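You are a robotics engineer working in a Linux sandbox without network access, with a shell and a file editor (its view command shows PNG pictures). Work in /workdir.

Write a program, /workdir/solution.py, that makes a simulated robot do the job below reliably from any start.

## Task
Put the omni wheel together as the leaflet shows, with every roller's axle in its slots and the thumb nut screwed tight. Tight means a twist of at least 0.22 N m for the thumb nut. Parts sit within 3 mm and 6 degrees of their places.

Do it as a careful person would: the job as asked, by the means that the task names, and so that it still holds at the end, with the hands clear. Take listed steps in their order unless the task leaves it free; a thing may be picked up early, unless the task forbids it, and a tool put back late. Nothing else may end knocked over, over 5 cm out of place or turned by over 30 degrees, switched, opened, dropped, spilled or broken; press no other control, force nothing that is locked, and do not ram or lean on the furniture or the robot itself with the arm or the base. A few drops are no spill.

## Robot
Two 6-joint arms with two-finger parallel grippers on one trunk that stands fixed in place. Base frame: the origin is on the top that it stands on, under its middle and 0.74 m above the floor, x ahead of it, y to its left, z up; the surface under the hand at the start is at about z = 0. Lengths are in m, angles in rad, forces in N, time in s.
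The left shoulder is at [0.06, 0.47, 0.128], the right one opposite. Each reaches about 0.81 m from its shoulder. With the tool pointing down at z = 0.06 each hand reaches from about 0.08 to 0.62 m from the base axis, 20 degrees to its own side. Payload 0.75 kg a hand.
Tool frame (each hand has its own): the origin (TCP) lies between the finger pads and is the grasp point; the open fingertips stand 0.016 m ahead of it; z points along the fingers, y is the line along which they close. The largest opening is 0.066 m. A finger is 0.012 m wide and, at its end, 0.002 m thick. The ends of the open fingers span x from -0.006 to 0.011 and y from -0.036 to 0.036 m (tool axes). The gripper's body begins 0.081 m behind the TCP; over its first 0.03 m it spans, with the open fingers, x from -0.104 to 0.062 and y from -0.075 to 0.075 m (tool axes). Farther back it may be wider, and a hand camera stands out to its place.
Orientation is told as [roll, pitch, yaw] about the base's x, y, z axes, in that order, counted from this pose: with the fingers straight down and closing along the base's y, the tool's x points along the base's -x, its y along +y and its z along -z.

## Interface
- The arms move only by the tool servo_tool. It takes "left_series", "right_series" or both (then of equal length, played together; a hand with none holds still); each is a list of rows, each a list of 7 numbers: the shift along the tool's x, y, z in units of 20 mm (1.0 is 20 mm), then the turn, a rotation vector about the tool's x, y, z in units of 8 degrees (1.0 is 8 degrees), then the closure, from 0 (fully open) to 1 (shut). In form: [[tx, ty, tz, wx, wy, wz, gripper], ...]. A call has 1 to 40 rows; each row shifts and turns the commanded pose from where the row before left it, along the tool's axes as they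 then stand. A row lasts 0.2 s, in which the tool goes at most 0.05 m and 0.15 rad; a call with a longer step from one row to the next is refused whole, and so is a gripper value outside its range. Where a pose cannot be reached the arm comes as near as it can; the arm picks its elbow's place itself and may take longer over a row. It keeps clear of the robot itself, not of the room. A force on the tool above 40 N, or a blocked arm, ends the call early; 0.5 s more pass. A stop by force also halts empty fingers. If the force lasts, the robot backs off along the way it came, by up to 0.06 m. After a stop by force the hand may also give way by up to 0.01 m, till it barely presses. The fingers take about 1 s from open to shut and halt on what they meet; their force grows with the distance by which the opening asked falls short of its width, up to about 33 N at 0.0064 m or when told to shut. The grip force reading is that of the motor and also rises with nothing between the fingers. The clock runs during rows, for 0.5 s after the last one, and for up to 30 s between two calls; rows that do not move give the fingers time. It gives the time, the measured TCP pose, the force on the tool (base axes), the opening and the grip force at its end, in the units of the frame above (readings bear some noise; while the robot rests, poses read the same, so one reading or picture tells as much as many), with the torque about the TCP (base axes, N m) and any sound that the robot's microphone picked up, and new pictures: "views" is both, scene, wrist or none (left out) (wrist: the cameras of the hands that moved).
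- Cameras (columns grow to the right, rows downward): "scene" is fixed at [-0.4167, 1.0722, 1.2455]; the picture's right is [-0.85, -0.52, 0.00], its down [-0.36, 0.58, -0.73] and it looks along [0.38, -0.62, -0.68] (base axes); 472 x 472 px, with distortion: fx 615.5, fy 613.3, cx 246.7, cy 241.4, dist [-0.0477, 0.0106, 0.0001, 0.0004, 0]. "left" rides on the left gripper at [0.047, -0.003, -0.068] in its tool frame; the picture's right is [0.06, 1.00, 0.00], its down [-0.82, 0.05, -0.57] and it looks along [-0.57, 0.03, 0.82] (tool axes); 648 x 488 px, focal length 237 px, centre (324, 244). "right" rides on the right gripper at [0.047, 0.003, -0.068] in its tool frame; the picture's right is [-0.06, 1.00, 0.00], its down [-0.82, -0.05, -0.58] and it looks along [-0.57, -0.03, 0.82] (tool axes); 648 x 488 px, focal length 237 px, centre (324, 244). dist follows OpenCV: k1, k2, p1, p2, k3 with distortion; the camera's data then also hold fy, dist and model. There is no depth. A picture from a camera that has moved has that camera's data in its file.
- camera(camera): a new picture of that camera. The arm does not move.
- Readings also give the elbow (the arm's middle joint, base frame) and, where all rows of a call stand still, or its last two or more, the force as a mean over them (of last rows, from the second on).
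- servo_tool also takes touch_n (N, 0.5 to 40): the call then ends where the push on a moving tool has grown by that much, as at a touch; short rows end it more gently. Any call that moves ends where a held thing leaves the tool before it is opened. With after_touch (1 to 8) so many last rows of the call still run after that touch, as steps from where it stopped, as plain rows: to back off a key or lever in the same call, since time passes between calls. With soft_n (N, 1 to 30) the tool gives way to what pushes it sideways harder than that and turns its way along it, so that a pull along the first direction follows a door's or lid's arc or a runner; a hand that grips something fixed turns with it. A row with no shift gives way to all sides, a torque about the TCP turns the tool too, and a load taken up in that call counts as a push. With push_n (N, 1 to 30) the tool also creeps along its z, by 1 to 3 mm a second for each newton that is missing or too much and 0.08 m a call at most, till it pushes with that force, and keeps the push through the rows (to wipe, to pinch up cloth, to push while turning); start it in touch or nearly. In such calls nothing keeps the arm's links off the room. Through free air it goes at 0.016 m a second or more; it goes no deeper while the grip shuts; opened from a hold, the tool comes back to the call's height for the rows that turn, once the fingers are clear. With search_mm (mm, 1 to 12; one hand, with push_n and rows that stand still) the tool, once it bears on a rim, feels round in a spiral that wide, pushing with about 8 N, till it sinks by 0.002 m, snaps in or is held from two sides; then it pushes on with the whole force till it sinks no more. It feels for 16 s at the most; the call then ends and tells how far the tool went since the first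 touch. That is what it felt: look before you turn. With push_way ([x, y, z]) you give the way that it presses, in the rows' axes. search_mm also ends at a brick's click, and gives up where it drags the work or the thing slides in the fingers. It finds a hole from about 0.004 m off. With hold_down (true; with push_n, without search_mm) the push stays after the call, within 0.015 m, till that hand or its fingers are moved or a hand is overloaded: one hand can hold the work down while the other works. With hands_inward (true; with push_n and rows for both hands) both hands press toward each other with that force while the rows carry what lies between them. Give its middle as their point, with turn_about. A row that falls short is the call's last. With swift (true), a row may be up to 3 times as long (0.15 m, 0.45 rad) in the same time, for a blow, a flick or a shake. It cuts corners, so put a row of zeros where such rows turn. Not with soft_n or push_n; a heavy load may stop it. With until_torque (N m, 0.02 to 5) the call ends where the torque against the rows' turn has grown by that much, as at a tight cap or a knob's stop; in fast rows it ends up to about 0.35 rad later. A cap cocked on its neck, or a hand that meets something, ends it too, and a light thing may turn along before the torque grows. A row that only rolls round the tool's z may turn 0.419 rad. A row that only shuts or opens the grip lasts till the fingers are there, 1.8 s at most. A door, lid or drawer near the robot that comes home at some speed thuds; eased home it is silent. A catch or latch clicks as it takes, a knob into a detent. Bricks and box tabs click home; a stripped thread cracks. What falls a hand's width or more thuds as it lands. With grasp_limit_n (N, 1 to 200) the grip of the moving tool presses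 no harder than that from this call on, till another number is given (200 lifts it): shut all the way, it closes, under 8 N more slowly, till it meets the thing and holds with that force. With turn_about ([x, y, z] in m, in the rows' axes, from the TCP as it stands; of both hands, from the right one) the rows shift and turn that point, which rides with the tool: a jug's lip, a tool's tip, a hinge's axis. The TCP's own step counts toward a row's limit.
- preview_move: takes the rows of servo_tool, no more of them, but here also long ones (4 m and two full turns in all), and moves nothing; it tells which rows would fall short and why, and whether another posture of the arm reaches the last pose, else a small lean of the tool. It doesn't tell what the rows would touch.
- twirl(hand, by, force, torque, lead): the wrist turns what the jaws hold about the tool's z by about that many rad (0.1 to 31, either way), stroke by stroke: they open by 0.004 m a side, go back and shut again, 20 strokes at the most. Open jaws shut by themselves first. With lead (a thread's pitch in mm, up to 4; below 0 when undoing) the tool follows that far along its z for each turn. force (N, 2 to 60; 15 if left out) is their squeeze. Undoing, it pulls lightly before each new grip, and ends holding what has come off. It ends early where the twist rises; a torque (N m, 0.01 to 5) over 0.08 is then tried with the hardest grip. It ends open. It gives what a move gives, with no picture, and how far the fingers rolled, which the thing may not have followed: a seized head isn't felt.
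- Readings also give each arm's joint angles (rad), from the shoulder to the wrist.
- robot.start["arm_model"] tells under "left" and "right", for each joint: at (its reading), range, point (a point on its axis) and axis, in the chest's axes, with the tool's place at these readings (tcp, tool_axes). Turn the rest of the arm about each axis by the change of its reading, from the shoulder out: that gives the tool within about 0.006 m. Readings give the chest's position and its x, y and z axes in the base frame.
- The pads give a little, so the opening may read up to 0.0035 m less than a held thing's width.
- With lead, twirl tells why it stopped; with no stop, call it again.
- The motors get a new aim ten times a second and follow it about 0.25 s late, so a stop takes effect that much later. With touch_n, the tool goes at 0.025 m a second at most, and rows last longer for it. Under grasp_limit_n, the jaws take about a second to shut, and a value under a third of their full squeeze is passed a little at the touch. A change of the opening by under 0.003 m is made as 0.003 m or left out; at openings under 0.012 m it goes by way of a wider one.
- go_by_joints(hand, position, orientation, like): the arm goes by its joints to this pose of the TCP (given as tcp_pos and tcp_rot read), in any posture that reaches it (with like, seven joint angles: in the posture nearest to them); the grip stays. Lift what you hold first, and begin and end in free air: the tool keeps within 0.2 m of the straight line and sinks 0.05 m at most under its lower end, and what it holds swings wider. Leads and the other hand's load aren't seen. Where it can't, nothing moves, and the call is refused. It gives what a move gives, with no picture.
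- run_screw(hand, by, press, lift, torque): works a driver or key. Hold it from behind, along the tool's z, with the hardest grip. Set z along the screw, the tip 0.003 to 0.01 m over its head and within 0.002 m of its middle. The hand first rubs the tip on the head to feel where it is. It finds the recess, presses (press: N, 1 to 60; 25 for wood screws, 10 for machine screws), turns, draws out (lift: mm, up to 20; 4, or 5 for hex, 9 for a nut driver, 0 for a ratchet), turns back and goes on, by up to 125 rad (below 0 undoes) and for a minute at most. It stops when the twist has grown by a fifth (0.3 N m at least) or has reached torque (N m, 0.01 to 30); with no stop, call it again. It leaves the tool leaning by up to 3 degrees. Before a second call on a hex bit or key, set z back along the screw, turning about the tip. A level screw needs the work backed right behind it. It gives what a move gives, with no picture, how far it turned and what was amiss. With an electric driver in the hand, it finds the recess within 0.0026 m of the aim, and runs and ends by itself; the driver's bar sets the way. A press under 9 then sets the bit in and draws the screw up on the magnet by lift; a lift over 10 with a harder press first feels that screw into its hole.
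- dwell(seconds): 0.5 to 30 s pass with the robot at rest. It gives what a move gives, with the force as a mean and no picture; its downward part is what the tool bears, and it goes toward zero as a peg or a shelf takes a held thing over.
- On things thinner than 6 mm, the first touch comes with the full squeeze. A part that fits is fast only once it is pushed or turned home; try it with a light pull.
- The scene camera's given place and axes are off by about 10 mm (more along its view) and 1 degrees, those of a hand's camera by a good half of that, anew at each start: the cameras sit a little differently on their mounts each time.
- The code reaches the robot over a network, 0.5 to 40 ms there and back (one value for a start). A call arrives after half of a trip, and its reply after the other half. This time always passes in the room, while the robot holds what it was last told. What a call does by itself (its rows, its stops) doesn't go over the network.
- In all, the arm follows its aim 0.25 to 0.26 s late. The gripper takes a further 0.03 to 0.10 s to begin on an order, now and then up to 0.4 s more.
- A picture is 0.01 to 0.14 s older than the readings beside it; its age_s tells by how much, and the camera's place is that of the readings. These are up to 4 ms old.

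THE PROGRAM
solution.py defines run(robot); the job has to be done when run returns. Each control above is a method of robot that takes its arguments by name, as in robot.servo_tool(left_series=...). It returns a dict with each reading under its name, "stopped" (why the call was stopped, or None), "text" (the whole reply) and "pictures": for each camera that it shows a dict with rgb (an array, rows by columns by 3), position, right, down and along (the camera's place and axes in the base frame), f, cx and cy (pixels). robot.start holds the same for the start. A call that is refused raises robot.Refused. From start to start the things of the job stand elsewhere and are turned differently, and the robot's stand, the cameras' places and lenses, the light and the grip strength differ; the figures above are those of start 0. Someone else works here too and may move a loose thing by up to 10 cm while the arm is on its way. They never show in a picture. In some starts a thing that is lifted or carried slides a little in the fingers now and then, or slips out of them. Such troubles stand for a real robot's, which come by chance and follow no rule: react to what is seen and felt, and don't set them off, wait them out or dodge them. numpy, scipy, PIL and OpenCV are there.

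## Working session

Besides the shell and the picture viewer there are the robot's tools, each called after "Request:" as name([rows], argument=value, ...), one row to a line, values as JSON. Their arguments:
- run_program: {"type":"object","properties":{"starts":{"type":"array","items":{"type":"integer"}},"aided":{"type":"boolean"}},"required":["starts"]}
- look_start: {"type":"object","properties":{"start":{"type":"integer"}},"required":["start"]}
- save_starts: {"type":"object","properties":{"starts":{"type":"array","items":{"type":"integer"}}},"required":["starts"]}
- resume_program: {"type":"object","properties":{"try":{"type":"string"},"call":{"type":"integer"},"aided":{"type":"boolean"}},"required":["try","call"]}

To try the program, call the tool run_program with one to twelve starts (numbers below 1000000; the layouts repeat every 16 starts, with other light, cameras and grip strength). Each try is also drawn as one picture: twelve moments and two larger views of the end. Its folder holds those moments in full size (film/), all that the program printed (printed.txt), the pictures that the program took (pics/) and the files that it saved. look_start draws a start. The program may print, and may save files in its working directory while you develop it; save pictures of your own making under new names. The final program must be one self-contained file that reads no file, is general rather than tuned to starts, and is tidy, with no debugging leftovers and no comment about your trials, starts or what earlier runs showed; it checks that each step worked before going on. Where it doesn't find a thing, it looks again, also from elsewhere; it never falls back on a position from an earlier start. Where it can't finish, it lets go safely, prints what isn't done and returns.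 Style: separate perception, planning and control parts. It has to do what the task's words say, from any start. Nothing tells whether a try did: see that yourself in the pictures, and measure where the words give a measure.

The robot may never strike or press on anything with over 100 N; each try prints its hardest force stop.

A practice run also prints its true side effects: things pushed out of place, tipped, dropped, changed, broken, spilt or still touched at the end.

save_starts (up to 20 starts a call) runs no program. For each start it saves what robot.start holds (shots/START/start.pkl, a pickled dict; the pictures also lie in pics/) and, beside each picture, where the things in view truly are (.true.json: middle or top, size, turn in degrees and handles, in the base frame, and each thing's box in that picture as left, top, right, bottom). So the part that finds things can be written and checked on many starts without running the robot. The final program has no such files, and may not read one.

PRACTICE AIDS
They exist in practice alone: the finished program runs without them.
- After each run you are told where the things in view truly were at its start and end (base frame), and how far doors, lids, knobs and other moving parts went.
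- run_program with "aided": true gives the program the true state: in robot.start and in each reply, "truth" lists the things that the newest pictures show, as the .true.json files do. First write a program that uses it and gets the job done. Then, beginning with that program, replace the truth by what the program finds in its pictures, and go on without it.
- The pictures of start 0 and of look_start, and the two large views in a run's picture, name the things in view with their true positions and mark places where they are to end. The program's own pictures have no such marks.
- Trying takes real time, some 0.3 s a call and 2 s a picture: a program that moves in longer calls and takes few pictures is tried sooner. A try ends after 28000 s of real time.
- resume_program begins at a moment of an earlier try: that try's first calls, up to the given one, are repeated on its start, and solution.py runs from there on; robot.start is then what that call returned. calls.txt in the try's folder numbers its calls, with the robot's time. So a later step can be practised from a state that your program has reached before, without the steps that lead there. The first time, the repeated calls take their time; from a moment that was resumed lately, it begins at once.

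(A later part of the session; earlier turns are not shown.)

```bash
cd /workdir; cat src/c_perception.py
```

```text
# ======================================================================================
# Perception: one picture at a time
# ======================================================================================

WORK_AREA = (-80.0, 660.0, -600.0, 600.0)       # x from, x to, y from, y to
MAP_CELL = 3.0


def sample(image, pixels):
    """Interpolated values of an image at pixel positions of any shape."""
    flat = pixels.reshape(-1, 2).astype(np.float32)
    grid = np.resize(flat, (-(-len(flat) // 1024), 1024, 2))
    values = cv2.remap(image, grid, None, cv2.INTER_LINEAR, borderMode=cv2.BORDER_CONSTANT)
    return values.reshape(-1, *image.shape[2:])[:len(flat)].reshape(pixels.shape[:-1] + image.shape[2:])


@dataclass
class Fit:
    pose: np.ndarray            # of the part in the camera's axes
    certainty: np.ndarray       # inverse covariance of its twist
    support: float              # share of its visible edge points that lie on an edge of the picture
    count: int                  # how many do


class View:
    """A picture of a hand's camera, with the arm's state when it was taken."""

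    def __init__(self, picture, joints, opening, eye, blocked=()):
        self.rgb, self.focal = picture["rgb"], picture["f"]
        self.centre = np.array([picture["cx"], picture["cy"]]) - 0.5
        self.joints, self.opening, self.eye = joints, opening, eye
        self.blocked = blocked      # further convex blocks, in the tool's axes, that are in the way

    @property
    def pose(self):
        return self.eye.pose(self.joints)

    def project(self, points):
        return points[..., :2] / np.maximum(points[..., 2:], 3.0) * self.focal + self.centre

    def pixels_of(self, points):
        """Where points of the base frame show."""
        return self.project(carry(inverse(self.pose), points))

    def point_at(self, pixel, height):
        """Where a pixel's ray meets a level plane."""
        pose = self.pose
        ray = pose[:3, :3] @ np.r_[(pixel - self.centre) / self.focal, 1]
        return pose[:3, 3] + ray * (height - pose[2, 3]) / min(ray[2], -1e-3)

    @cached_property
    def clear(self):
        """1 where the hand does not block the sight."""
        mask = np.ones(self.rgb.shape[:2], np.uint8)
        fingers = [block for part in FINGER_BLOCKS for block in on_both_fingers(part, self.opening)]
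        for block in (*fingers, *self.blocked):
            corners = self.project(carry(inverse(self.eye.mount), block))
            cv2.fillConvexPoly(mask, cv2.convexHull(np.round(corners).astype(np.int32)), 0)
        return cv2.erode(mask, np.ones((7, 7)), borderValue=0).astype(np.float32)

    @cached_property
    def image(self):
        """The picture, smoothed a little and brought to a common brightness."""
        level = np.percentile(self.rgb[:190:4, ::4, 1], 60)
        return cv2.GaussianBlur(self.rgb.astype(np.float32), (0, 0), 0.6) * np.float32(130 / max(level, 30))

    @cached_property
    def tint(self):
        """Logarithms of red over green and of blue over green."""
        logs = np.log(cv2.GaussianBlur(self.rgb.astype(np.float32), (0, 0), 1.0) + 4)
        return logs[..., ::2] - logs[..., 1:2]

    def coloured(self, name):
        """1 where the picture has the table's colour, or one that differs from it as a part's does."""
        red, blue = np.moveaxis(self.tint - self.eye.table_tint, -1, 0)
        if name == "table":
            mask = np.hypot(red, blue) < 0.19
        elif name == "orange":
            mask = (red > 0.72) & (blue < -0.3)
        else:
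            mask = (blue > 0.45) & (blue - red > 0.5)
        return mask.astype(np.float32)

    @cached_property
    def orangeness(self):
        red, blue = np.moveaxis(self.tint - self.eye.table_tint, -1, 0)
        return (np.clip((red - 0.55) / 0.35, 0, 1) * np.clip((-blue - 0.1) / 0.3, 0, 1)).astype(np.float32)

    def orange_step(self, pixels, normals):
        """How much more orange the picture is just inside an outline than just outside."""
        return sample(self.orangeness, pixels - 2 * normals) - sample(self.orangeness, pixels + 2 * normals)

    @cached_property
    def grain(self):
        """Edge direction of every pixel, as a vector of twice its angle; weak edges are short."""
        gx, gy = (cv2.Sobel(self.image, -1, *order) / 8 for order in ((1, 0), (0, 1)))
        xx, yy, xy = (gx * gx).sum(2), (gy * gy).sum(2), (gx * gy).sum(2)
        return cv2.GaussianBlur(np.dstack([xx - yy, 2 * xy]) / (xx + yy + 80)[..., None], (0, 0), 1.3)

    def normals(self, pose, points, directions):
        """Pixels of edge points, the edges' outward normals, and the pixels that a millimetre of edge takes."""
        pixels = self.project(carry(pose, points))
        along = self.project(carry(pose, points + directions)) - pixels
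        normals = unit(along)[..., ::-1] * [-1, 1]
        inward = ((pixels - self.project(pose[:3, 3])) * normals).sum(1) < 0
        return pixels, np.where(inward[:, None], -normals, normals), np.linalg.norm(along, axis=-1)

    def visible(self, shape, pose, cover=(), masked=True):
        """Which of a part's contour points show. The cover lists other shapes with their poses."""
        eye = inverse(pose)[:3, 3]
        points, directions = shape.contour(eye)
        pixels, _, length = self.normals(pose, points, directions)
        seen = (pixels > 4).all(1) & (pixels < np.array(self.rgb.shape[1::-1]) - 5).all(1)
        seen &= length * carry(pose, points)[:, 2] / self.focal > 0.2
        if masked:
            seen &= sample(self.clear, pixels) > 0.5
        for other, where, grow in [(shape, pose, -0.3)] + [(*item, 1.0) for item in cover]:
            if seen.any():
                local = inverse(where)
                seen[seen] = ~other.hides(carry(local @ pose, points[seen]), local[:3, 3], grow)
        return seen

    def nearest_edges(self, pixels, normals, reach, orange):
        """Offset along each normal to the likeliest edge, or outline of something orange, and its strength."""
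        offsets = np.arange(-1, 1.001, 1 / (2 * np.ceil(2.2 * reach + 1))) * np.ceil(2.2 * reach + 1)
        line = pixels[:, None] + normals[:, None] * offsets[:, None]
        beside = normals[:, None, ::-1] * [-1, 1]
        profile = sum(sample(self.image, line + k * beside) for k in (-1, 0, 1)) / 3
        slope = np.linalg.norm(profile[:, 2:] - profile[:, :-2], axis=2)
        before, here, after = slope[:, :-2], slope[:, 1:-1], slope[:, 2:]
        peak = (here > before) & (here >= after)
        place = offsets[2:-2] + peak * 0.25 * (before - after) / np.minimum(before - 2 * here + after, -1e-6)
        if orange:
            here = np.minimum(here, 40) * np.clip(2 * self.orange_step(line[:, 2:-2], normals[:, None]) - 0.4, 0, 1)
        best = np.arange(len(pixels)), (here * peak * np.exp(-0.5 * (place / reach) ** 2)).argmax(1)
        return place[best], (here * peak)[best]

    def fit(self, shape, start, spread, cover=(), masked=True, reaches=(3, 2, 1.3, 1, 1)):
        """Moves a part's pose until its edges lie on the picture's. The spread bounds it around the start."""
        pose, prior = start, np.diag(1 / np.asarray(spread, float) ** 2)
        for stage, reach in enumerate(reaches):
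            if stage % 2 == 0:
                seen = self.visible(shape, pose, cover, masked)
            if seen.sum() < 12:
                return Fit(pose, np.zeros((6, 6)), 0.0, 0)
            points, directions = (part[seen] for part in shape.contour(inverse(pose)[:3, 3]))
            pixels, normals, _ = self.normals(pose, points, directions)
            offsets, strength = self.nearest_edges(pixels, normals, reach, shape.orange)
            targets = pixels + normals * offsets[:, None]
            trust = (strength > 5) * strength ** 2 / (strength ** 2 + 15 ** 2)
            for _ in range(3):
                placed = carry(pose, points)
                miss = ((targets - self.project(placed)) * normals).sum(1)
                depth = np.maximum(placed[:, 2:], 3.0)
                pull = np.c_[normals, -(normals * placed[:, :2] / depth).sum(1)] * self.focal / depth @ pose[:3, :3]
                rows = np.c_[np.cross(points, pull), pull]
                weight = trust / (1 + (miss / (0.5 * reach)) ** 2) / 0.7 ** 2
                certainty = rows.T @ (rows * weight[:, None])
                pose = pose @ twisted(np.linalg.solve(
                    certainty + prior, rows.T @ (weight * miss) + prior @ twist_between(pose, start)))
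        agree = (strength > 5) & (np.abs(miss) < np.maximum(0.6, (0.45 if shape.orange else 0.25) * self.focal / depth[:, 0]))
        return Fit(pose, certainty, float(agree.mean()), int(agree.sum()))

    def search(self, shape, poses, shifts, cover=()):
        """The pose whose edges agree best with the picture, of the given ones moved by each of the shifts."""
        best, best_score = poses[0], -np.inf
        for pose in poses:
            seen = np.flatnonzero(self.visible(shape, pose, cover))
            if len(seen) < 12:
                continue
            points, directions = (part[seen[::1 + len(seen) // 130]] for part in shape.contour(inverse(pose)[:3, 3]))
            normals, pixels = self.normals(pose, points, directions)[1], self.project(carry(pose, points) + shifts[:, None])
            if shape.orange:
                score = self.orange_step(pixels, normals).sum(1) / (len(points) + 15)
            else:
                nx, ny = normals.T
                score = (sample(self.grain, pixels) * np.c_[nx * nx - ny * ny, 2 * nx * ny]).sum((1, 2)) / (len(points) + 15)
            if score.max() > best_score:
                best, best_score = shift(*shifts[score.argmax()]) @ pose, score.max()
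        return best

    def shifts_around(self, pose, sideways, deep):
        """A grid of shifts across and along the line of sight to a pose, in steps of about two pixels."""
        sight, distance = unit(pose[:3, 3]), np.linalg.norm(pose[:3, 3])
        right = unit(np.cross([0, 1, 0], sight))
        step = max(2.2 * pose[2, 3] / self.focal, sideways / 9)
        across = np.arange(-np.ceil(sideways / step), np.ceil(sideways / step) + 1) * step
        along = np.linspace(-deep, deep, 1 + 2 * int(deep / (0.03 * distance) + 0.5)) * (deep > 0.015 * distance)
        return np.array(list(product(across, across, along))) @ np.array([right, np.cross(sight, right), sight])

    def from_above(self, mask, height):
        """A mask of the picture as a map of the work area on a level plane; rows are y, columns x."""
        x0, x1, y0, y1 = WORK_AREA
        plane = np.array([[MAP_CELL, 0, x0], [0, MAP_CELL, y0], [0, 0, height], [0, 0, 1]])
        lens = np.array([[self.focal, 0, self.centre[0]], [0, self.focal, self.centre[1]], [0, 0, 1]])
        mapping = lens @ (inverse(self.pose) @ plane)[:3]
        size = int((x1 - x0) / MAP_CELL), int((y1 - y0) / MAP_CELL)
        depth = mapping[2, 0] * np.arange(size[0]) + mapping[2, 1] * np.arange(size[1])[:, None] + mapping[2, 2]
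        flags = cv2.INTER_LINEAR | cv2.WARP_INVERSE_MAP
        return cv2.warpPerspective(mask, mapping, size, flags=flags) * (depth > 20).astype(np.float32)

    def outline_mask(self, points):
        """1 within the outline of these points of the base frame."""
        mask = np.zeros(self.rgb.shape[:2], np.float32)
        corners = np.clip(self.pixels_of(points), -2e4, 2e4)
        return cv2.fillConvexPoly(mask, cv2.convexHull(np.round(corners).astype(np.int32)), 1.0)


def find_mount(views):
    """The camera's true pose on its hand, from the open fingers in several pictures."""
    first, told = views[0], views[0].eye.mount
    mean = np.mean([view.rgb for view in views], 0)
    blend = View({"rgb": mean, "f": first.focal, "cx": first.centre[0] + 0.5, "cy": first.centre[1] + 0.5},
                 first.joints, first.opening, first.eye)
    points = np.vstack(on_both_fingers(FINGER_EDGES[:, :3], first.opening))
    directions = np.vstack(on_both_fingers(FINGER_EDGES[:, 3:], 0))
    along = blend.project(carry(inverse(told), points + directions)) - blend.project(carry(inverse(told), points))
    normals = unit(along)[:, ::-1] * [-1, 1] * np.r_[np.ones(36), -np.ones(30), -np.ones(36), np.ones(30)][:, None]
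    grey = np.sqrt(cv2.GaussianBlur(mean.mean(2).astype(np.float32), (0, 0), 0.8) * 255)
    slope = np.dstack([cv2.Sobel(grey, -1, 1, 0), cv2.Sobel(grey, -1, 0, 1)]) / 8
    slope = cv2.GaussianBlur(slope / (np.linalg.norm(slope, axis=2, keepdims=True) + 6), (0, 0), 2.5)
    across = np.arange(-15, 15.1, 1.25)
    shifts = np.array(list(product(across, across, np.arange(-27, 27.1, 1.8))))
    pixels = blend.project(carry(inverse(told), points[::3]).astype(np.float32) + shifts[:, None].astype(np.float32))
    start = shift(*shifts[(sample(slope, pixels) * normals[::3]).sum((1, 2)).argmax()]) @ inverse(told)
    fingers = Shape([np.c_[points, directions]], [prism(polygon(1, 3), 0, 1)])
    found = blend.fit(fingers, start, [0.02] * 3 + [10] * 3, masked=False, reaches=(5, 4, 3, 2, 1.5, 1, 1))
    return inverse(found.pose) if found.support > 0.5 else told


def find_table_tint(views):
    """The commonest tint on the middle of the table."""
    grid = np.array(list(product(np.arange(100, 400, 6.0), np.arange(-350, 350, 6.0), [0])))
    tints = np.vstack([sample(view.tint, pixels)[sample(view.clear, pixels) > 0.5]
                       for view in views for pixels in [view.pixels_of(grid)]])
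    middle = np.median(tints, 0)
    for _ in range(3):
        middle = np.median(tints[np.linalg.norm(tints - middle, axis=1) < 0.2], 0)
    return middle


def match_pattern(wanted, known, patterns, least=0.55):
    """Places on a map where a pattern of +1 (wanted) and -1 (not wanted) fits: (score, x, y, pattern)."""
    signed = (2 * wanted - 1) * known
    scores = []
    for pattern in patterns:
        weight = pattern / np.where(pattern > 0, 2 * (pattern > 0).sum(), 2 * (pattern < 0).sum())
        weight = weight.astype(np.float32)
        seen = cv2.filter2D(known, -1, np.abs(weight), borderType=cv2.BORDER_CONSTANT)
        scores.append(cv2.filter2D(signed, -1, weight, borderType=cv2.BORDER_CONSTANT) / np.maximum(seen, 0.8))
    best = np.max(scores, 0)
    smooth = cv2.GaussianBlur(best, (0, 0), 1.0) + best
    peaks = np.argwhere((best > least) & (smooth == cv2.dilate(smooth, np.ones((15, 15)))))
    return sorted(((float(best[r, c]), WORK_AREA[0] + c * MAP_CELL, WORK_AREA[2] + r * MAP_CELL,
                    int(np.argmax([s[r, c] for s in scores]))) for r, c in peaks), reverse=True)


def polar_grid(radius):
    steps = np.arange(-np.ceil(radius / MAP_CELL), np.ceil(radius / MAP_CELL) + 1) * MAP_CELL
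    x, y = np.meshgrid(steps, steps)
    return np.hypot(x, y), np.arctan2(y, x)


def star_pattern(yaw):
    radius, angle = polar_grid(84)
    from_pocket = np.abs(wrap(angle - yaw, STEP))
    in_pocket = (radius * np.sin(from_pocket) < POCKET_HALF - 6) & (radius > CORE + 10)
    on_head = (radius * np.sin(from_pocket) > POCKET_HALF + 1) & (radius < RIM - 2)
    return (on_head | ((radius < CORE - 2) & (radius > 9))) * 1.0 - (in_pocket & (radius < 76)) - (
        (radius > 76) & (radius < 80))


def disc_pattern(inner, outer, clear_from, clear_to):
    radius = polar_grid(clear_to)[0]
    return ((radius >= inner) & (radius < outer)) * 1.0 - ((radius > clear_from) & (radius < clear_to))


def propose(view, name, base, ignore):
    """Likely poses of a star or of the nut that stands at the given height, best first."""
    if name == "blue":
        wanted = np.maximum(view.coloured("blue"), view.coloured("orange"))
        height, patterns = 20, [disc_pattern(10, 60, 74, 84)]
    elif name == "nut":
        wanted = 1 - np.maximum(view.coloured("table"), view.coloured("orange"))
        height, patterns = 9, [disc_pattern(5, 15, 25, 33)]
    else:
        wanted = 1 - np.max([view.coloured(colour) for colour in ("table", "orange", "blue")], 0)
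        height, patterns = 10, [star_pattern(k * STEP / 6) for k in range(6)]
    known = view.from_above(view.clear * (1 - ignore), base + height)
    peaks = match_pattern(view.from_above(wanted, base + height), known, patterns, 0.45)
    return [shift(x, y, base) @ turn(2, k * STEP / 6) for _, x, y, k in peaks]


def orange_spots(view, ignore):
    """Middles of orange spots that are about as large as a roller and wholly in sight."""
    mask = cv2.morphologyEx((view.coloured("orange") * (1 - ignore)).astype(np.uint8), cv2.MORPH_OPEN, np.ones((3, 3)))
    count, _, stats, middles = cv2.connectedComponentsWithStats(mask)
    camera, spots = view.pose, []
    for k in range(1, count):
        point = view.point_at(middles[k], HOLDER_SEAT)
        sight = camera[:3, :3].T @ (point - camera[:3, 3])
        area = stats[k, cv2.CC_STAT_AREA] * sight[2] ** 3 / np.linalg.norm(sight) / view.focal ** 2
        inside = WORK_AREA[0] < point[0] < WORK_AREA[1] and WORK_AREA[2] < point[1] < WORK_AREA[3]
        if inside and 400 < area < 1500 and sample(view.clear, middles[k]) > 0.5:
            spots.append(middles[k])
    return spots


def orange_share(view, roller, cover=()):
    """How much of the open sight to a roller, given in the camera's axes, is orange."""
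    points = carry(roller, [(x, y, z) for x, y in polygon(7, 4) for z in (-12, -6, 0, 6, 12)])
    towards = points - unit(points) * BARREL
    seen = sample(view.clear, view.project(points)) > 0.5
    for shape, pose in cover:
        seen &= ~shape.hides(carry(inverse(pose), towards), inverse(pose)[:3, 3], 0.0)
    return float(sample(view.coloured("orange"), view.project(points[seen])).mean()) if seen.sum() > 3 else 0.0


def find_leaflet(views):
    """The leaflet's pose: the table must end along its foot and go on beside it."""
    lean = LEAFLET_DEPTH / 2 / LEAFLET_HEIGHT
    across = np.linspace(-1, 1, 12) * (LEAFLET_HALF - 12)
    board = [(lean * z, y, z) for y in across for z in (8, 30, 90)]
    table = [(x, y, 0) for y in across for x in (-12, -28)]
    table += [(x, side * (LEAFLET_HALF + gap), 0) for side in (-1, 1) for gap in (10, 28) for x in (-5, 0, 5)]
    points, sign = np.array(board + table), np.r_[-np.ones(len(board)) * 0.7, np.ones(len(table))]
    maps = [(2 * view.coloured("table") - 1) * view.clear for view in views]
    best, size = np.array([480.0, 0.0, 0.0]), np.array([160.0, 240.0, 36 * DEG])
    for _ in range(4):
        trials = best + size * np.array(list(product(*(np.linspace(-1, 1, n) for n in (17, 13, 13)))))
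        poses = turn(2, trials[:, 2])
        poses[:, :2, 3] = trials[:, :2]
        placed = carry(poses, points)
        score = sum(sample(signed, view.pixels_of(placed)) @ sign for view, signed in zip(views, maps))
        best, size = trials[score.argmax()], size / 2.5
    return shift(*best[:2]) @ turn(2, best[2])
```

```bash
cd /workdir; cat src/d_world.py
```

```text
# ======================================================================================
# Perception: what all the pictures add up to
# ======================================================================================

STARS = ("hub", "blue", "black")
MAST = ((0, 0, 50, 75), (-5, 0, 32, 900))                    # the robot's own, as pillars
ARM_FOOT = 100, 220                                          # radius and height of the pillar round a shoulder
FLAT = np.array([0.06, 0.06, 0.1, 10.0, 10.0, 10.0])        # spread of a star's fit around a rough guess


class Eye:
    """A hand's camera, and the errors between the joint angles read and the hand's true pose."""

    SPREAD = np.r_[np.array([1.2, 1.2, 1.2, 2.5, 2.5, 2.5]) * DEG,      # joint offsets
                   np.array([0.27, 0.27, 0.01]) * DEG, 3.5, 2.5, 1.6,   # seat of the arm on the trunk
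                   np.array([0.1, 0.1, 0.2]) * DEG, 0.4, 0.5, 1.2]      # seat of the fingers on the wrist

    def __init__(self, arm, picture):
        self.shoulder = arm.shoulder
        axes = Rotation.from_matrix(np.c_[picture["right"], picture["down"], picture["along"]]).as_matrix()
        self.mount = inverse(tool_pose(arm.shoulder, arm.joints)) @ pose_of(axes, 1000 * picture["position"])
        self.errors = np.r_[np.zeros(12), np.sign(arm.shoulder[1]) * 0.17 * DEG, 0, 0, 0.87, 0, 0]
        self.table_tint = np.zeros(2, np.float32)

    def base(self, errors):
        return shift(*self.shoulder) @ twisted(errors[6:12])

    def tool(self, joints, errors=None):
        """The fingers' true pose at these readings."""
        errors = self.errors if errors is None else errors
        return self.base(errors) @ tool_pose(np.zeros(3), joints + errors[:6]) @ twisted(errors[12:])

    def pose(self, joints, errors=None):
        return self.tool(joints, errors) @ self.mount

    def joints(self, tool):
        """The readings at which the fingers truly have this pose."""
        wanted = inverse(self.base(self.errors)) @ tool @ inverse(twisted(self.errors[12:]))
        return joints_for(np.zeros(3), wanted) - self.errors[:6]

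    def coaxial(self, tool):
        """The finger pose near the given one in which the wrist rolls about the given one's z axis."""
        return tool @ twisted(self.errors[12:] * [1, 1, 0, 1, 0, 0])


class Calibration:
    """A Kalman filter over both arms' errors and the places of the stars, which stand level."""

    FLOOR = np.array([0.06 * DEG] * 3 + [0.2] * 3) ** 2
    UNKNOWN = np.array([60.0, 60.0, 0.5]) ** 2

    def __init__(self, eyes):
        self.eyes, self.size = eyes, len(Eye.SPREAD)
        self.places = np.zeros((len(STARS), 3))
        self.covariance = np.diag(np.r_[np.tile(Eye.SPREAD ** 2, len(eyes)), np.tile(self.UNKNOWN, len(STARS))])

    def place_rows(self, name):
        return len(self.eyes) * self.size + 3 * STARS.index(name) + np.arange(3)

    def loosen(self, name, variance):
        rows = self.place_rows(name)
        self.covariance[rows, rows] += variance

    def relax(self):
        """Lets the arms' errors drift a little."""
        rows = np.arange(len(self.eyes) * self.size)
        self.covariance[rows, rows] += np.tile(Eye.SPREAD / 15, len(self.eyes)) ** 2

    def restart(self, name, pose):
        self.places[STARS.index(name)] = *pose[:2, 3], heading(pose[:, 0])
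        self.loosen(name, self.UNKNOWN)

    def pose(self, name, base):
        x, y, yaw = self.places[STARS.index(name)]
        return shift(x, y, base) @ turn(2, yaw)

    def update(self, view, name, base, found):
        """Takes in a star's fit. Returns False, changing nothing, if it disagrees with what is known."""
        used = np.r_[self.eyes.index(view.eye) * self.size + np.arange(self.size), self.place_rows(name)]
        before = np.r_[np.concatenate([eye.errors for eye in self.eyes]), self.places.ravel()]

        def miss(values):
            star = shift(*values[-3:-1], base) @ turn(2, values[-1])
            return twist_between(found.pose, inverse(view.eye.pose(view.joints, values[:-3])) @ star)

        noise = np.linalg.inv(found.certainty + np.diag(1 / (10 * FLAT) ** 2)) + np.diag(self.FLOOR)
        state = before
        for _ in range(2):
            here = miss(state[used])
            rows = np.zeros((6, len(before)))
            rows[:, used] = np.array([miss(state[used] + 1e-5 * step) - here for step in np.eye(len(used))]).T / 1e-5
            surprise = rows @ (state - before) - here
            inverse_spread = np.linalg.inv(rows @ self.covariance @ rows.T + noise)
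            gain = self.covariance @ rows.T @ inverse_spread
            state = before + gain @ surprise
        if surprise @ inverse_spread @ surprise > 30:
            return False
        self.covariance = self.covariance - gain @ rows @ self.covariance
        self.covariance = (self.covariance + self.covariance.T) / 2
        for k, eye in enumerate(self.eyes):
            eye.errors = state[k * self.size:(k + 1) * self.size]
        self.places = state[len(self.eyes) * self.size:].reshape(-1, 3)
        return True


@dataclass
class Load:
    """A part in a hand, with its pose in the tool's axes."""
    name: str
    pose: np.ndarray
    setbacks: int = 0


class World:
    """What is known of the table: the leaflet, the loose parts and the wheel as it grows."""

    def __init__(self, eyes):
        self.calibration = Calibration(eyes)
        self.leaflet = None
        self.nut = None
        self.rollers = []                   # sites of the loose ones
        self.holder_seats = []
        self.placed = set()                 # stars whose place is known
        self.stack = ["hub"]                # what is on the wheel, from the bottom
        self.filled = {"hub": set(), "blue": set()}
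        self.doubted = set()                # filled pockets of the top star that want a close look
        self.tight = False
        self.shunned = []                   # sides and tool poses with which something went wrong

    # ---- the wheel

    @property
    def top(self):
        return [name for name in self.stack if name in STARS][-1]

    def base(self, name):
        return ON_HUB[name][2, 3] if name in self.stack else 0.0

    def pose(self, name):
        return self.nut if name == "nut" else self.calibration.pose(name, self.base(name))

    def knows(self, name):
        """Whether such a part is known to lie somewhere."""
        return {"nut": self.nut is not None, "roller": bool(self.rollers)}.get(name, name in self.placed)

    def hub_under(self, top_pose):
        return top_pose @ inverse(ON_HUB[self.top])

    @property
    def wheel(self):
        """The hub's pose, if it is known."""
        return self.hub_under(self.pose(self.top)) if self.top in self.placed else None

    def wheel_parts(self, hub, but=None):
        """Shapes and poses of what is on a hub."""
        parts = [(SHAPES[name], hub @ ON_HUB[name]) for name in self.stack if name != but]
        return parts + [(SHAPES["roller"], hub @ ON_HUB[name] @ seat(name, pocket) @ LYING)
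                        for name, pockets in self.filled.items() for pocket in pockets if (name, pocket) != but]

    def due(self):
        """The part that goes on next, or None."""
        if len(self.filled.get(self.top, range(5))) < 5:
            return "roller"
        return next((name for name in ON_HUB if name not in self.stack), None)

    def empty_pockets(self):
        return 10 - sum(map(len, self.filled.values()))

    def left_to_do(self):
        rollers = self.empty_pockets() + len(self.doubted)
        steps = [f"seat {rollers} roller(s)"] * (rollers > 0)
        steps += [f"mount the {name} plate" for name in STARS if name not in self.stack]
        return steps + ["put on the nut"] * ("nut" not in self.stack) + ["tighten the nut"] * (not self.tight)

    def touched(self, name):
        self.calibration.loosen(name, np.array([3.0, 3.0, 4 * DEG]) ** 2)

    def add_plate(self, name):
        pose = self.wheel @ ON_HUB[name]
        self.placed.discard(self.top)
        self.stack.append(name)
        self.calibration.restart(name, pose)
        self.placed.add(name)

    def take(self, name, pose):
        """Notes that a part has left the table."""
        if name == "roller":
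            del self.rollers[np.argmin([apart(site, pose) for site in self.rollers])]
        elif name == "nut":
            self.nut = None
        else:
            self.placed.discard(self.top if name == "hub" else name)

    def lay(self, name, pose):
        """Notes that a part has been put on the table."""
        if name == "roller":
            self.rollers.append(site_of(pose))
        elif name == "nut":
            self.nut = pose
        else:
            name, pose = (self.top, pose @ ON_HUB[self.top]) if name == "hub" else (name, pose)
            self.calibration.restart(name, pose)
            self.placed.add(name)

    def pillars(self, wheel, holders=True):
        """Upright cylinders (x, y, radius, height) round everything but the leaflet, with the wheel as given."""
        rows = [*MAST] + [(*eye.shoulder[:2], *ARM_FOOT) for eye in self.calibration.eyes]
        rows += [(*site[:2, 3], 25, site[2, 3] + BARREL) for site in self.rollers]
        rows += [(*place, 38, 24) for place in self.holder_seats if holders]
        rows += [(*self.pose(name)[:2, 3], RIM + 2, HEIGHT[name]) for name in self.placed - {self.top}]
        if self.nut is not None:
            rows.append((*self.nut[:2, 3], NUT_RADIUS, self.nut[2, 3] + NUT_TOP))
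        if wheel is not None:
            rows += [(*wheel[:2, 3], RIM + 2, 30 if self.top == "hub" else 60), (*wheel[:2, 3], POST_RADIUS, STUD_TOP)]
        return np.array(rows, float)

    # ---- parts that are about where they should be

    def sight_star(self, view, name, load=None, stray=8.0):
        """A star's pose as this picture shows it, or None."""
        shape, guess = SHAPES[name], inverse(view.pose) @ self.pose(name)
        in_hand = [(SHAPES[load.name], inverse(view.eye.mount) @ load.pose)] if load else []

        def cover(pose):
            return in_hand + (self.wheel_parts(self.hub_under(pose), but=name) if name in self.stack else [])

        swing = 35 if name == self.top and "nut" in self.stack else 10
        turned = guess @ turn(2, np.arange(-swing, swing + 1, 5) * DEG)
        start = view.search(shape, turned, view.shifts_around(guess, stray, stray), cover(guess))
        found = view.fit(shape, start, FLAT, cover(start))
        note("star", name, found)
        if found.support < 0.66 or found.count < 70:
            return None
        if not self.calibration.update(view, name, self.base(name), found):
            self.calibration.loosen(name, np.array([10.0, 10.0, 10 * DEG]) ** 2)
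            note("moved", name)
            if not self.calibration.update(view, name, self.base(name), found):
                note("rejected", name)
                return None
        return view.pose @ found.pose

    def sight_roller(self, view, site, cover=(), stray=12.0, swings=(0, -8, 8, -16, 16)):
        """The site of a roller near the given one as this picture shows it, or None."""
        camera = inverse(view.pose)
        cover = [(shape, camera @ pose) for shape, pose in cover]
        turned = camera @ site @ turn(2, np.array(swings) * DEG) @ LYING
        start = view.search(SHAPES["roller"], turned, view.shifts_around(turned[0], stray, stray), cover)
        found = view.fit(SHAPES["roller"], start, [0.12, 0.12, 0.01, 8, 8, 8], cover)
        note("roller", "", found)
        if found.support < 0.6 or found.count < 25 or orange_share(view, found.pose, cover) < 0.6:
            return None
        return site_of(view.pose @ found.pose)

    def sight_nut(self, view, pose, stray=12.0):
        turned = inverse(view.pose) @ pose @ turn(2, np.array([0, 10, 20]) * DEG)
        start = view.search(SHAPES["nut"], turned, view.shifts_around(turned[0], stray, stray))
        found = view.fit(SHAPES["nut"], start, [0.03, 0.03, 0.2, 10, 10, 10])
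        note("nut", "", found)
        return view.pose @ found.pose if found.support > 0.68 and found.count > 35 else None

    def sight_started_nut(self, view, hub):
        """The pose of the nut on the stud, in the axes of its final place, or None."""
        place = inverse(view.pose) @ hub @ ON_HUB["nut"]
        turned = place @ turn(2, np.arange(0, 30, 6) * DEG)
        start = view.search(SHAPES["nut"], turned, np.outer(np.arange(-1, 14, 0.5), place[:3, 2]))
        found = view.fit(SHAPES["nut"], start, [0.01, 0.01, 0.2, 0.3, 0.3, 3])
        note("started nut", "", found)
        return inverse(place) @ found.pose if found.support > 0.6 and found.count > 30 else None

    def sight_load(self, view, load):
        """The pose in the tool's axes of a part in the hand, which may have slid between the pads, or None."""
        shape, camera, pivot = SHAPES[load.name], inverse(view.eye.mount), shift(2, 0, 9)
        spread = [0.1, 0.1, 0.01 if load.name == "roller" else 0.1, 5, 5, 5]
        slides = np.array(list(product(np.arange(-6, 6.1, 1), [0], np.arange(-3, 9.1, 1)))) @ camera[:3, :3].T
        spins = turn(2, np.array([0] if load.name == "roller" else [0, -3, 3, -7, 7]) * DEG)
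        best = view.fit(shape, camera @ load.pose, spread)
        merit = best.support
        for swing in np.array([0, -5, 5, -11, 11, -18, 18]) * DEG:
            if merit > 0.78:
                break
            swung = camera @ pivot @ turn(1, swing) @ inverse(pivot) @ load.pose
            found = view.fit(shape, view.search(shape, swung @ spins, slides), spread)
            if found.support - 0.3 * abs(swing) > merit:
                best, merit = found, found.support - 0.3 * abs(swing)
        note("load", load.name, best)
        return view.eye.mount @ best.pose if best.support > 0.55 and best.count > 22 else None

    # ---- parts that may be anywhere

    def masked_out(self, view, wheel=False):
        """1 where the picture shows the leaflet or, if asked, the wheel."""
        mask = view.outline_mask(carry(self.leaflet, [
            (x, y, z) for x, z in ((-6, 0), (LEAFLET_DEPTH / 2, LEAFLET_HEIGHT), (LEAFLET_DEPTH, 0))
            for y in (-LEAFLET_HALF - 6, LEAFLET_HALF + 6)]))
        if wheel and self.top in self.placed:
            height = self.base(self.top) + HEIGHT[self.top]
            mask = np.maximum(mask, view.outline_mask(carry(self.wheel, prism(polygon(RIM + 4, 15), 0, height))))
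        return mask

    def locate_star(self, views, name):
        shape, base, best, best_support = SHAPES[name], self.base(name), None, 0.74
        angles = np.arange(8) * STEP / 8 if name == "blue" else np.array([0, -6, 6]) * DEG
        for view in views:
            for guess in propose(view, name, base, self.masked_out(view))[:3]:
                turned = inverse(view.pose) @ guess @ turn(2, angles)
                start = view.search(shape, turned, view.shifts_around(turned[0], 12, 20))
                cover = self.wheel_parts(self.hub_under(start), but=name) if name in self.stack[1:] else []
                found = view.fit(shape, start, FLAT, cover)
                if found.support > best_support and found.count > 150:
                    best, best_support = view.pose @ found.pose, found.support
        self.placed.discard(name)
        if best is not None:
            self.calibration.restart(name, best)
            if sum(self.sight_star(view, name, stray=35.0) is not None for view in views):
                self.placed.add(name)

    def count_rollers(self, views, in_hand):
        """Casts doubt on those pockets of the wheel's top that do not look as they should."""
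        def share(view, pocket):
            camera = inverse(view.pose)
            cover = [(SHAPES["hub"], camera @ self.wheel)]
            return orange_share(view, camera @ self.pose(self.top) @ seat(self.top, pocket) @ LYING, cover)

        steep = sorted(views, key=lambda view: apart(view.pose, self.wheel))[:4]
        orange = {k for k in range(5) if max(share(view, k) for view in steep) > 0.7}
        if len(self.rollers) + in_hand.count("roller") >= self.empty_pockets():
            orange &= self.filled[self.top]
        self.doubted |= orange ^ self.filled[self.top]
        self.filled[self.top] |= orange

    def locate_slipped_plate(self, views, name):
        """Finds a plate that has slid down the post by itself."""
        below = self.top
        self.stack.append(name)
        self.locate_star(views, name)
        if name in self.placed:
            self.placed.discard(below)
            self.doubted.clear()
        else:
            self.stack.pop()

    def locate_nut(self, views):
        self.nut, nearest = None, np.inf
        for view in views:
            for guess in propose(view, "nut", 0.0, self.masked_out(view, wheel=True))[:3]:
                pose = self.sight_nut(view, guess)
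                if pose is None or any(apart(pose, self.pose(name)) < RIM for name in self.placed):
                    continue
                distance = np.linalg.norm(pose[:3, 3] - view.pose[:3, 3])
                if abs(pose[2, 3]) < 0.05 * distance and distance < nearest:
                    middle = view.point_at(view.pixels_of(carry(pose, [[0, 0, 9]]))[0], 9)
                    self.nut, nearest = shift(*middle[:2]) @ turn(2, heading(pose[:, 0])), distance

    def locate_rollers(self, views):
        spots = [(view, view.point_at(pixel, HOLDER_SEAT))
                 for view in views for pixel in orange_spots(view, self.masked_out(view, wheel=True))]
        self.rollers = []
        for view, point in sorted(spots, key=lambda spot: np.linalg.norm(spot[1] - spot[0].pose[:3, 3])):
            if all(apart(shift(*point), site) > 24 for site in self.rollers):
                site = self.sight_roller(view, shift(*point), stray=4.0, swings=np.arange(0, 180, 15))
                if site is not None:
                    middle = view.point_at(view.pixels_of(site[None, :3, 3])[0], HOLDER_SEAT)
                    self.rollers.append(shift(*middle) @ turn(2, heading(site[:, 0])))
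        self.holder_seats += [site[:2, 3] for site in self.rollers
                              if all(np.linalg.norm(site[:2, 3] - place) > 20 for place in self.holder_seats)]

    def survey(self, views, in_hand=()):
        """Finds all that is loose or on top of the wheel. Returns the names of what it misses."""
        if self.leaflet is None:
            self.leaflet = find_leaflet(views)
        self.calibration.relax()
        for name in STARS:
            if (name == self.top or name not in self.stack) and name not in in_hand:
                self.locate_star(views, name)
        if self.due() in STARS and self.due() not in (*self.placed, *in_hand):
            self.locate_slipped_plate(views, self.due())
        self.leaflet = find_leaflet(views)
        self.locate_rollers(views)
        if self.top in self.placed and self.top in self.filled:
            self.count_rollers(views, in_hand)
        if "nut" not in in_hand:
            self.locate_nut(views)
        if self.nut is not None and "nut" in self.stack:
            self.stack.remove("nut")
        wanted = [self.top] + [name for name in ON_HUB if name not in self.stack]
        wanted += ["roller"] * self.empty_pockets()
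        for name in (*self.placed, *in_hand, *["nut"] * (self.nut is not None), *["roller"] * len(self.rollers)):
            if name in wanted:
                wanted.remove(name)
        return wanted
```

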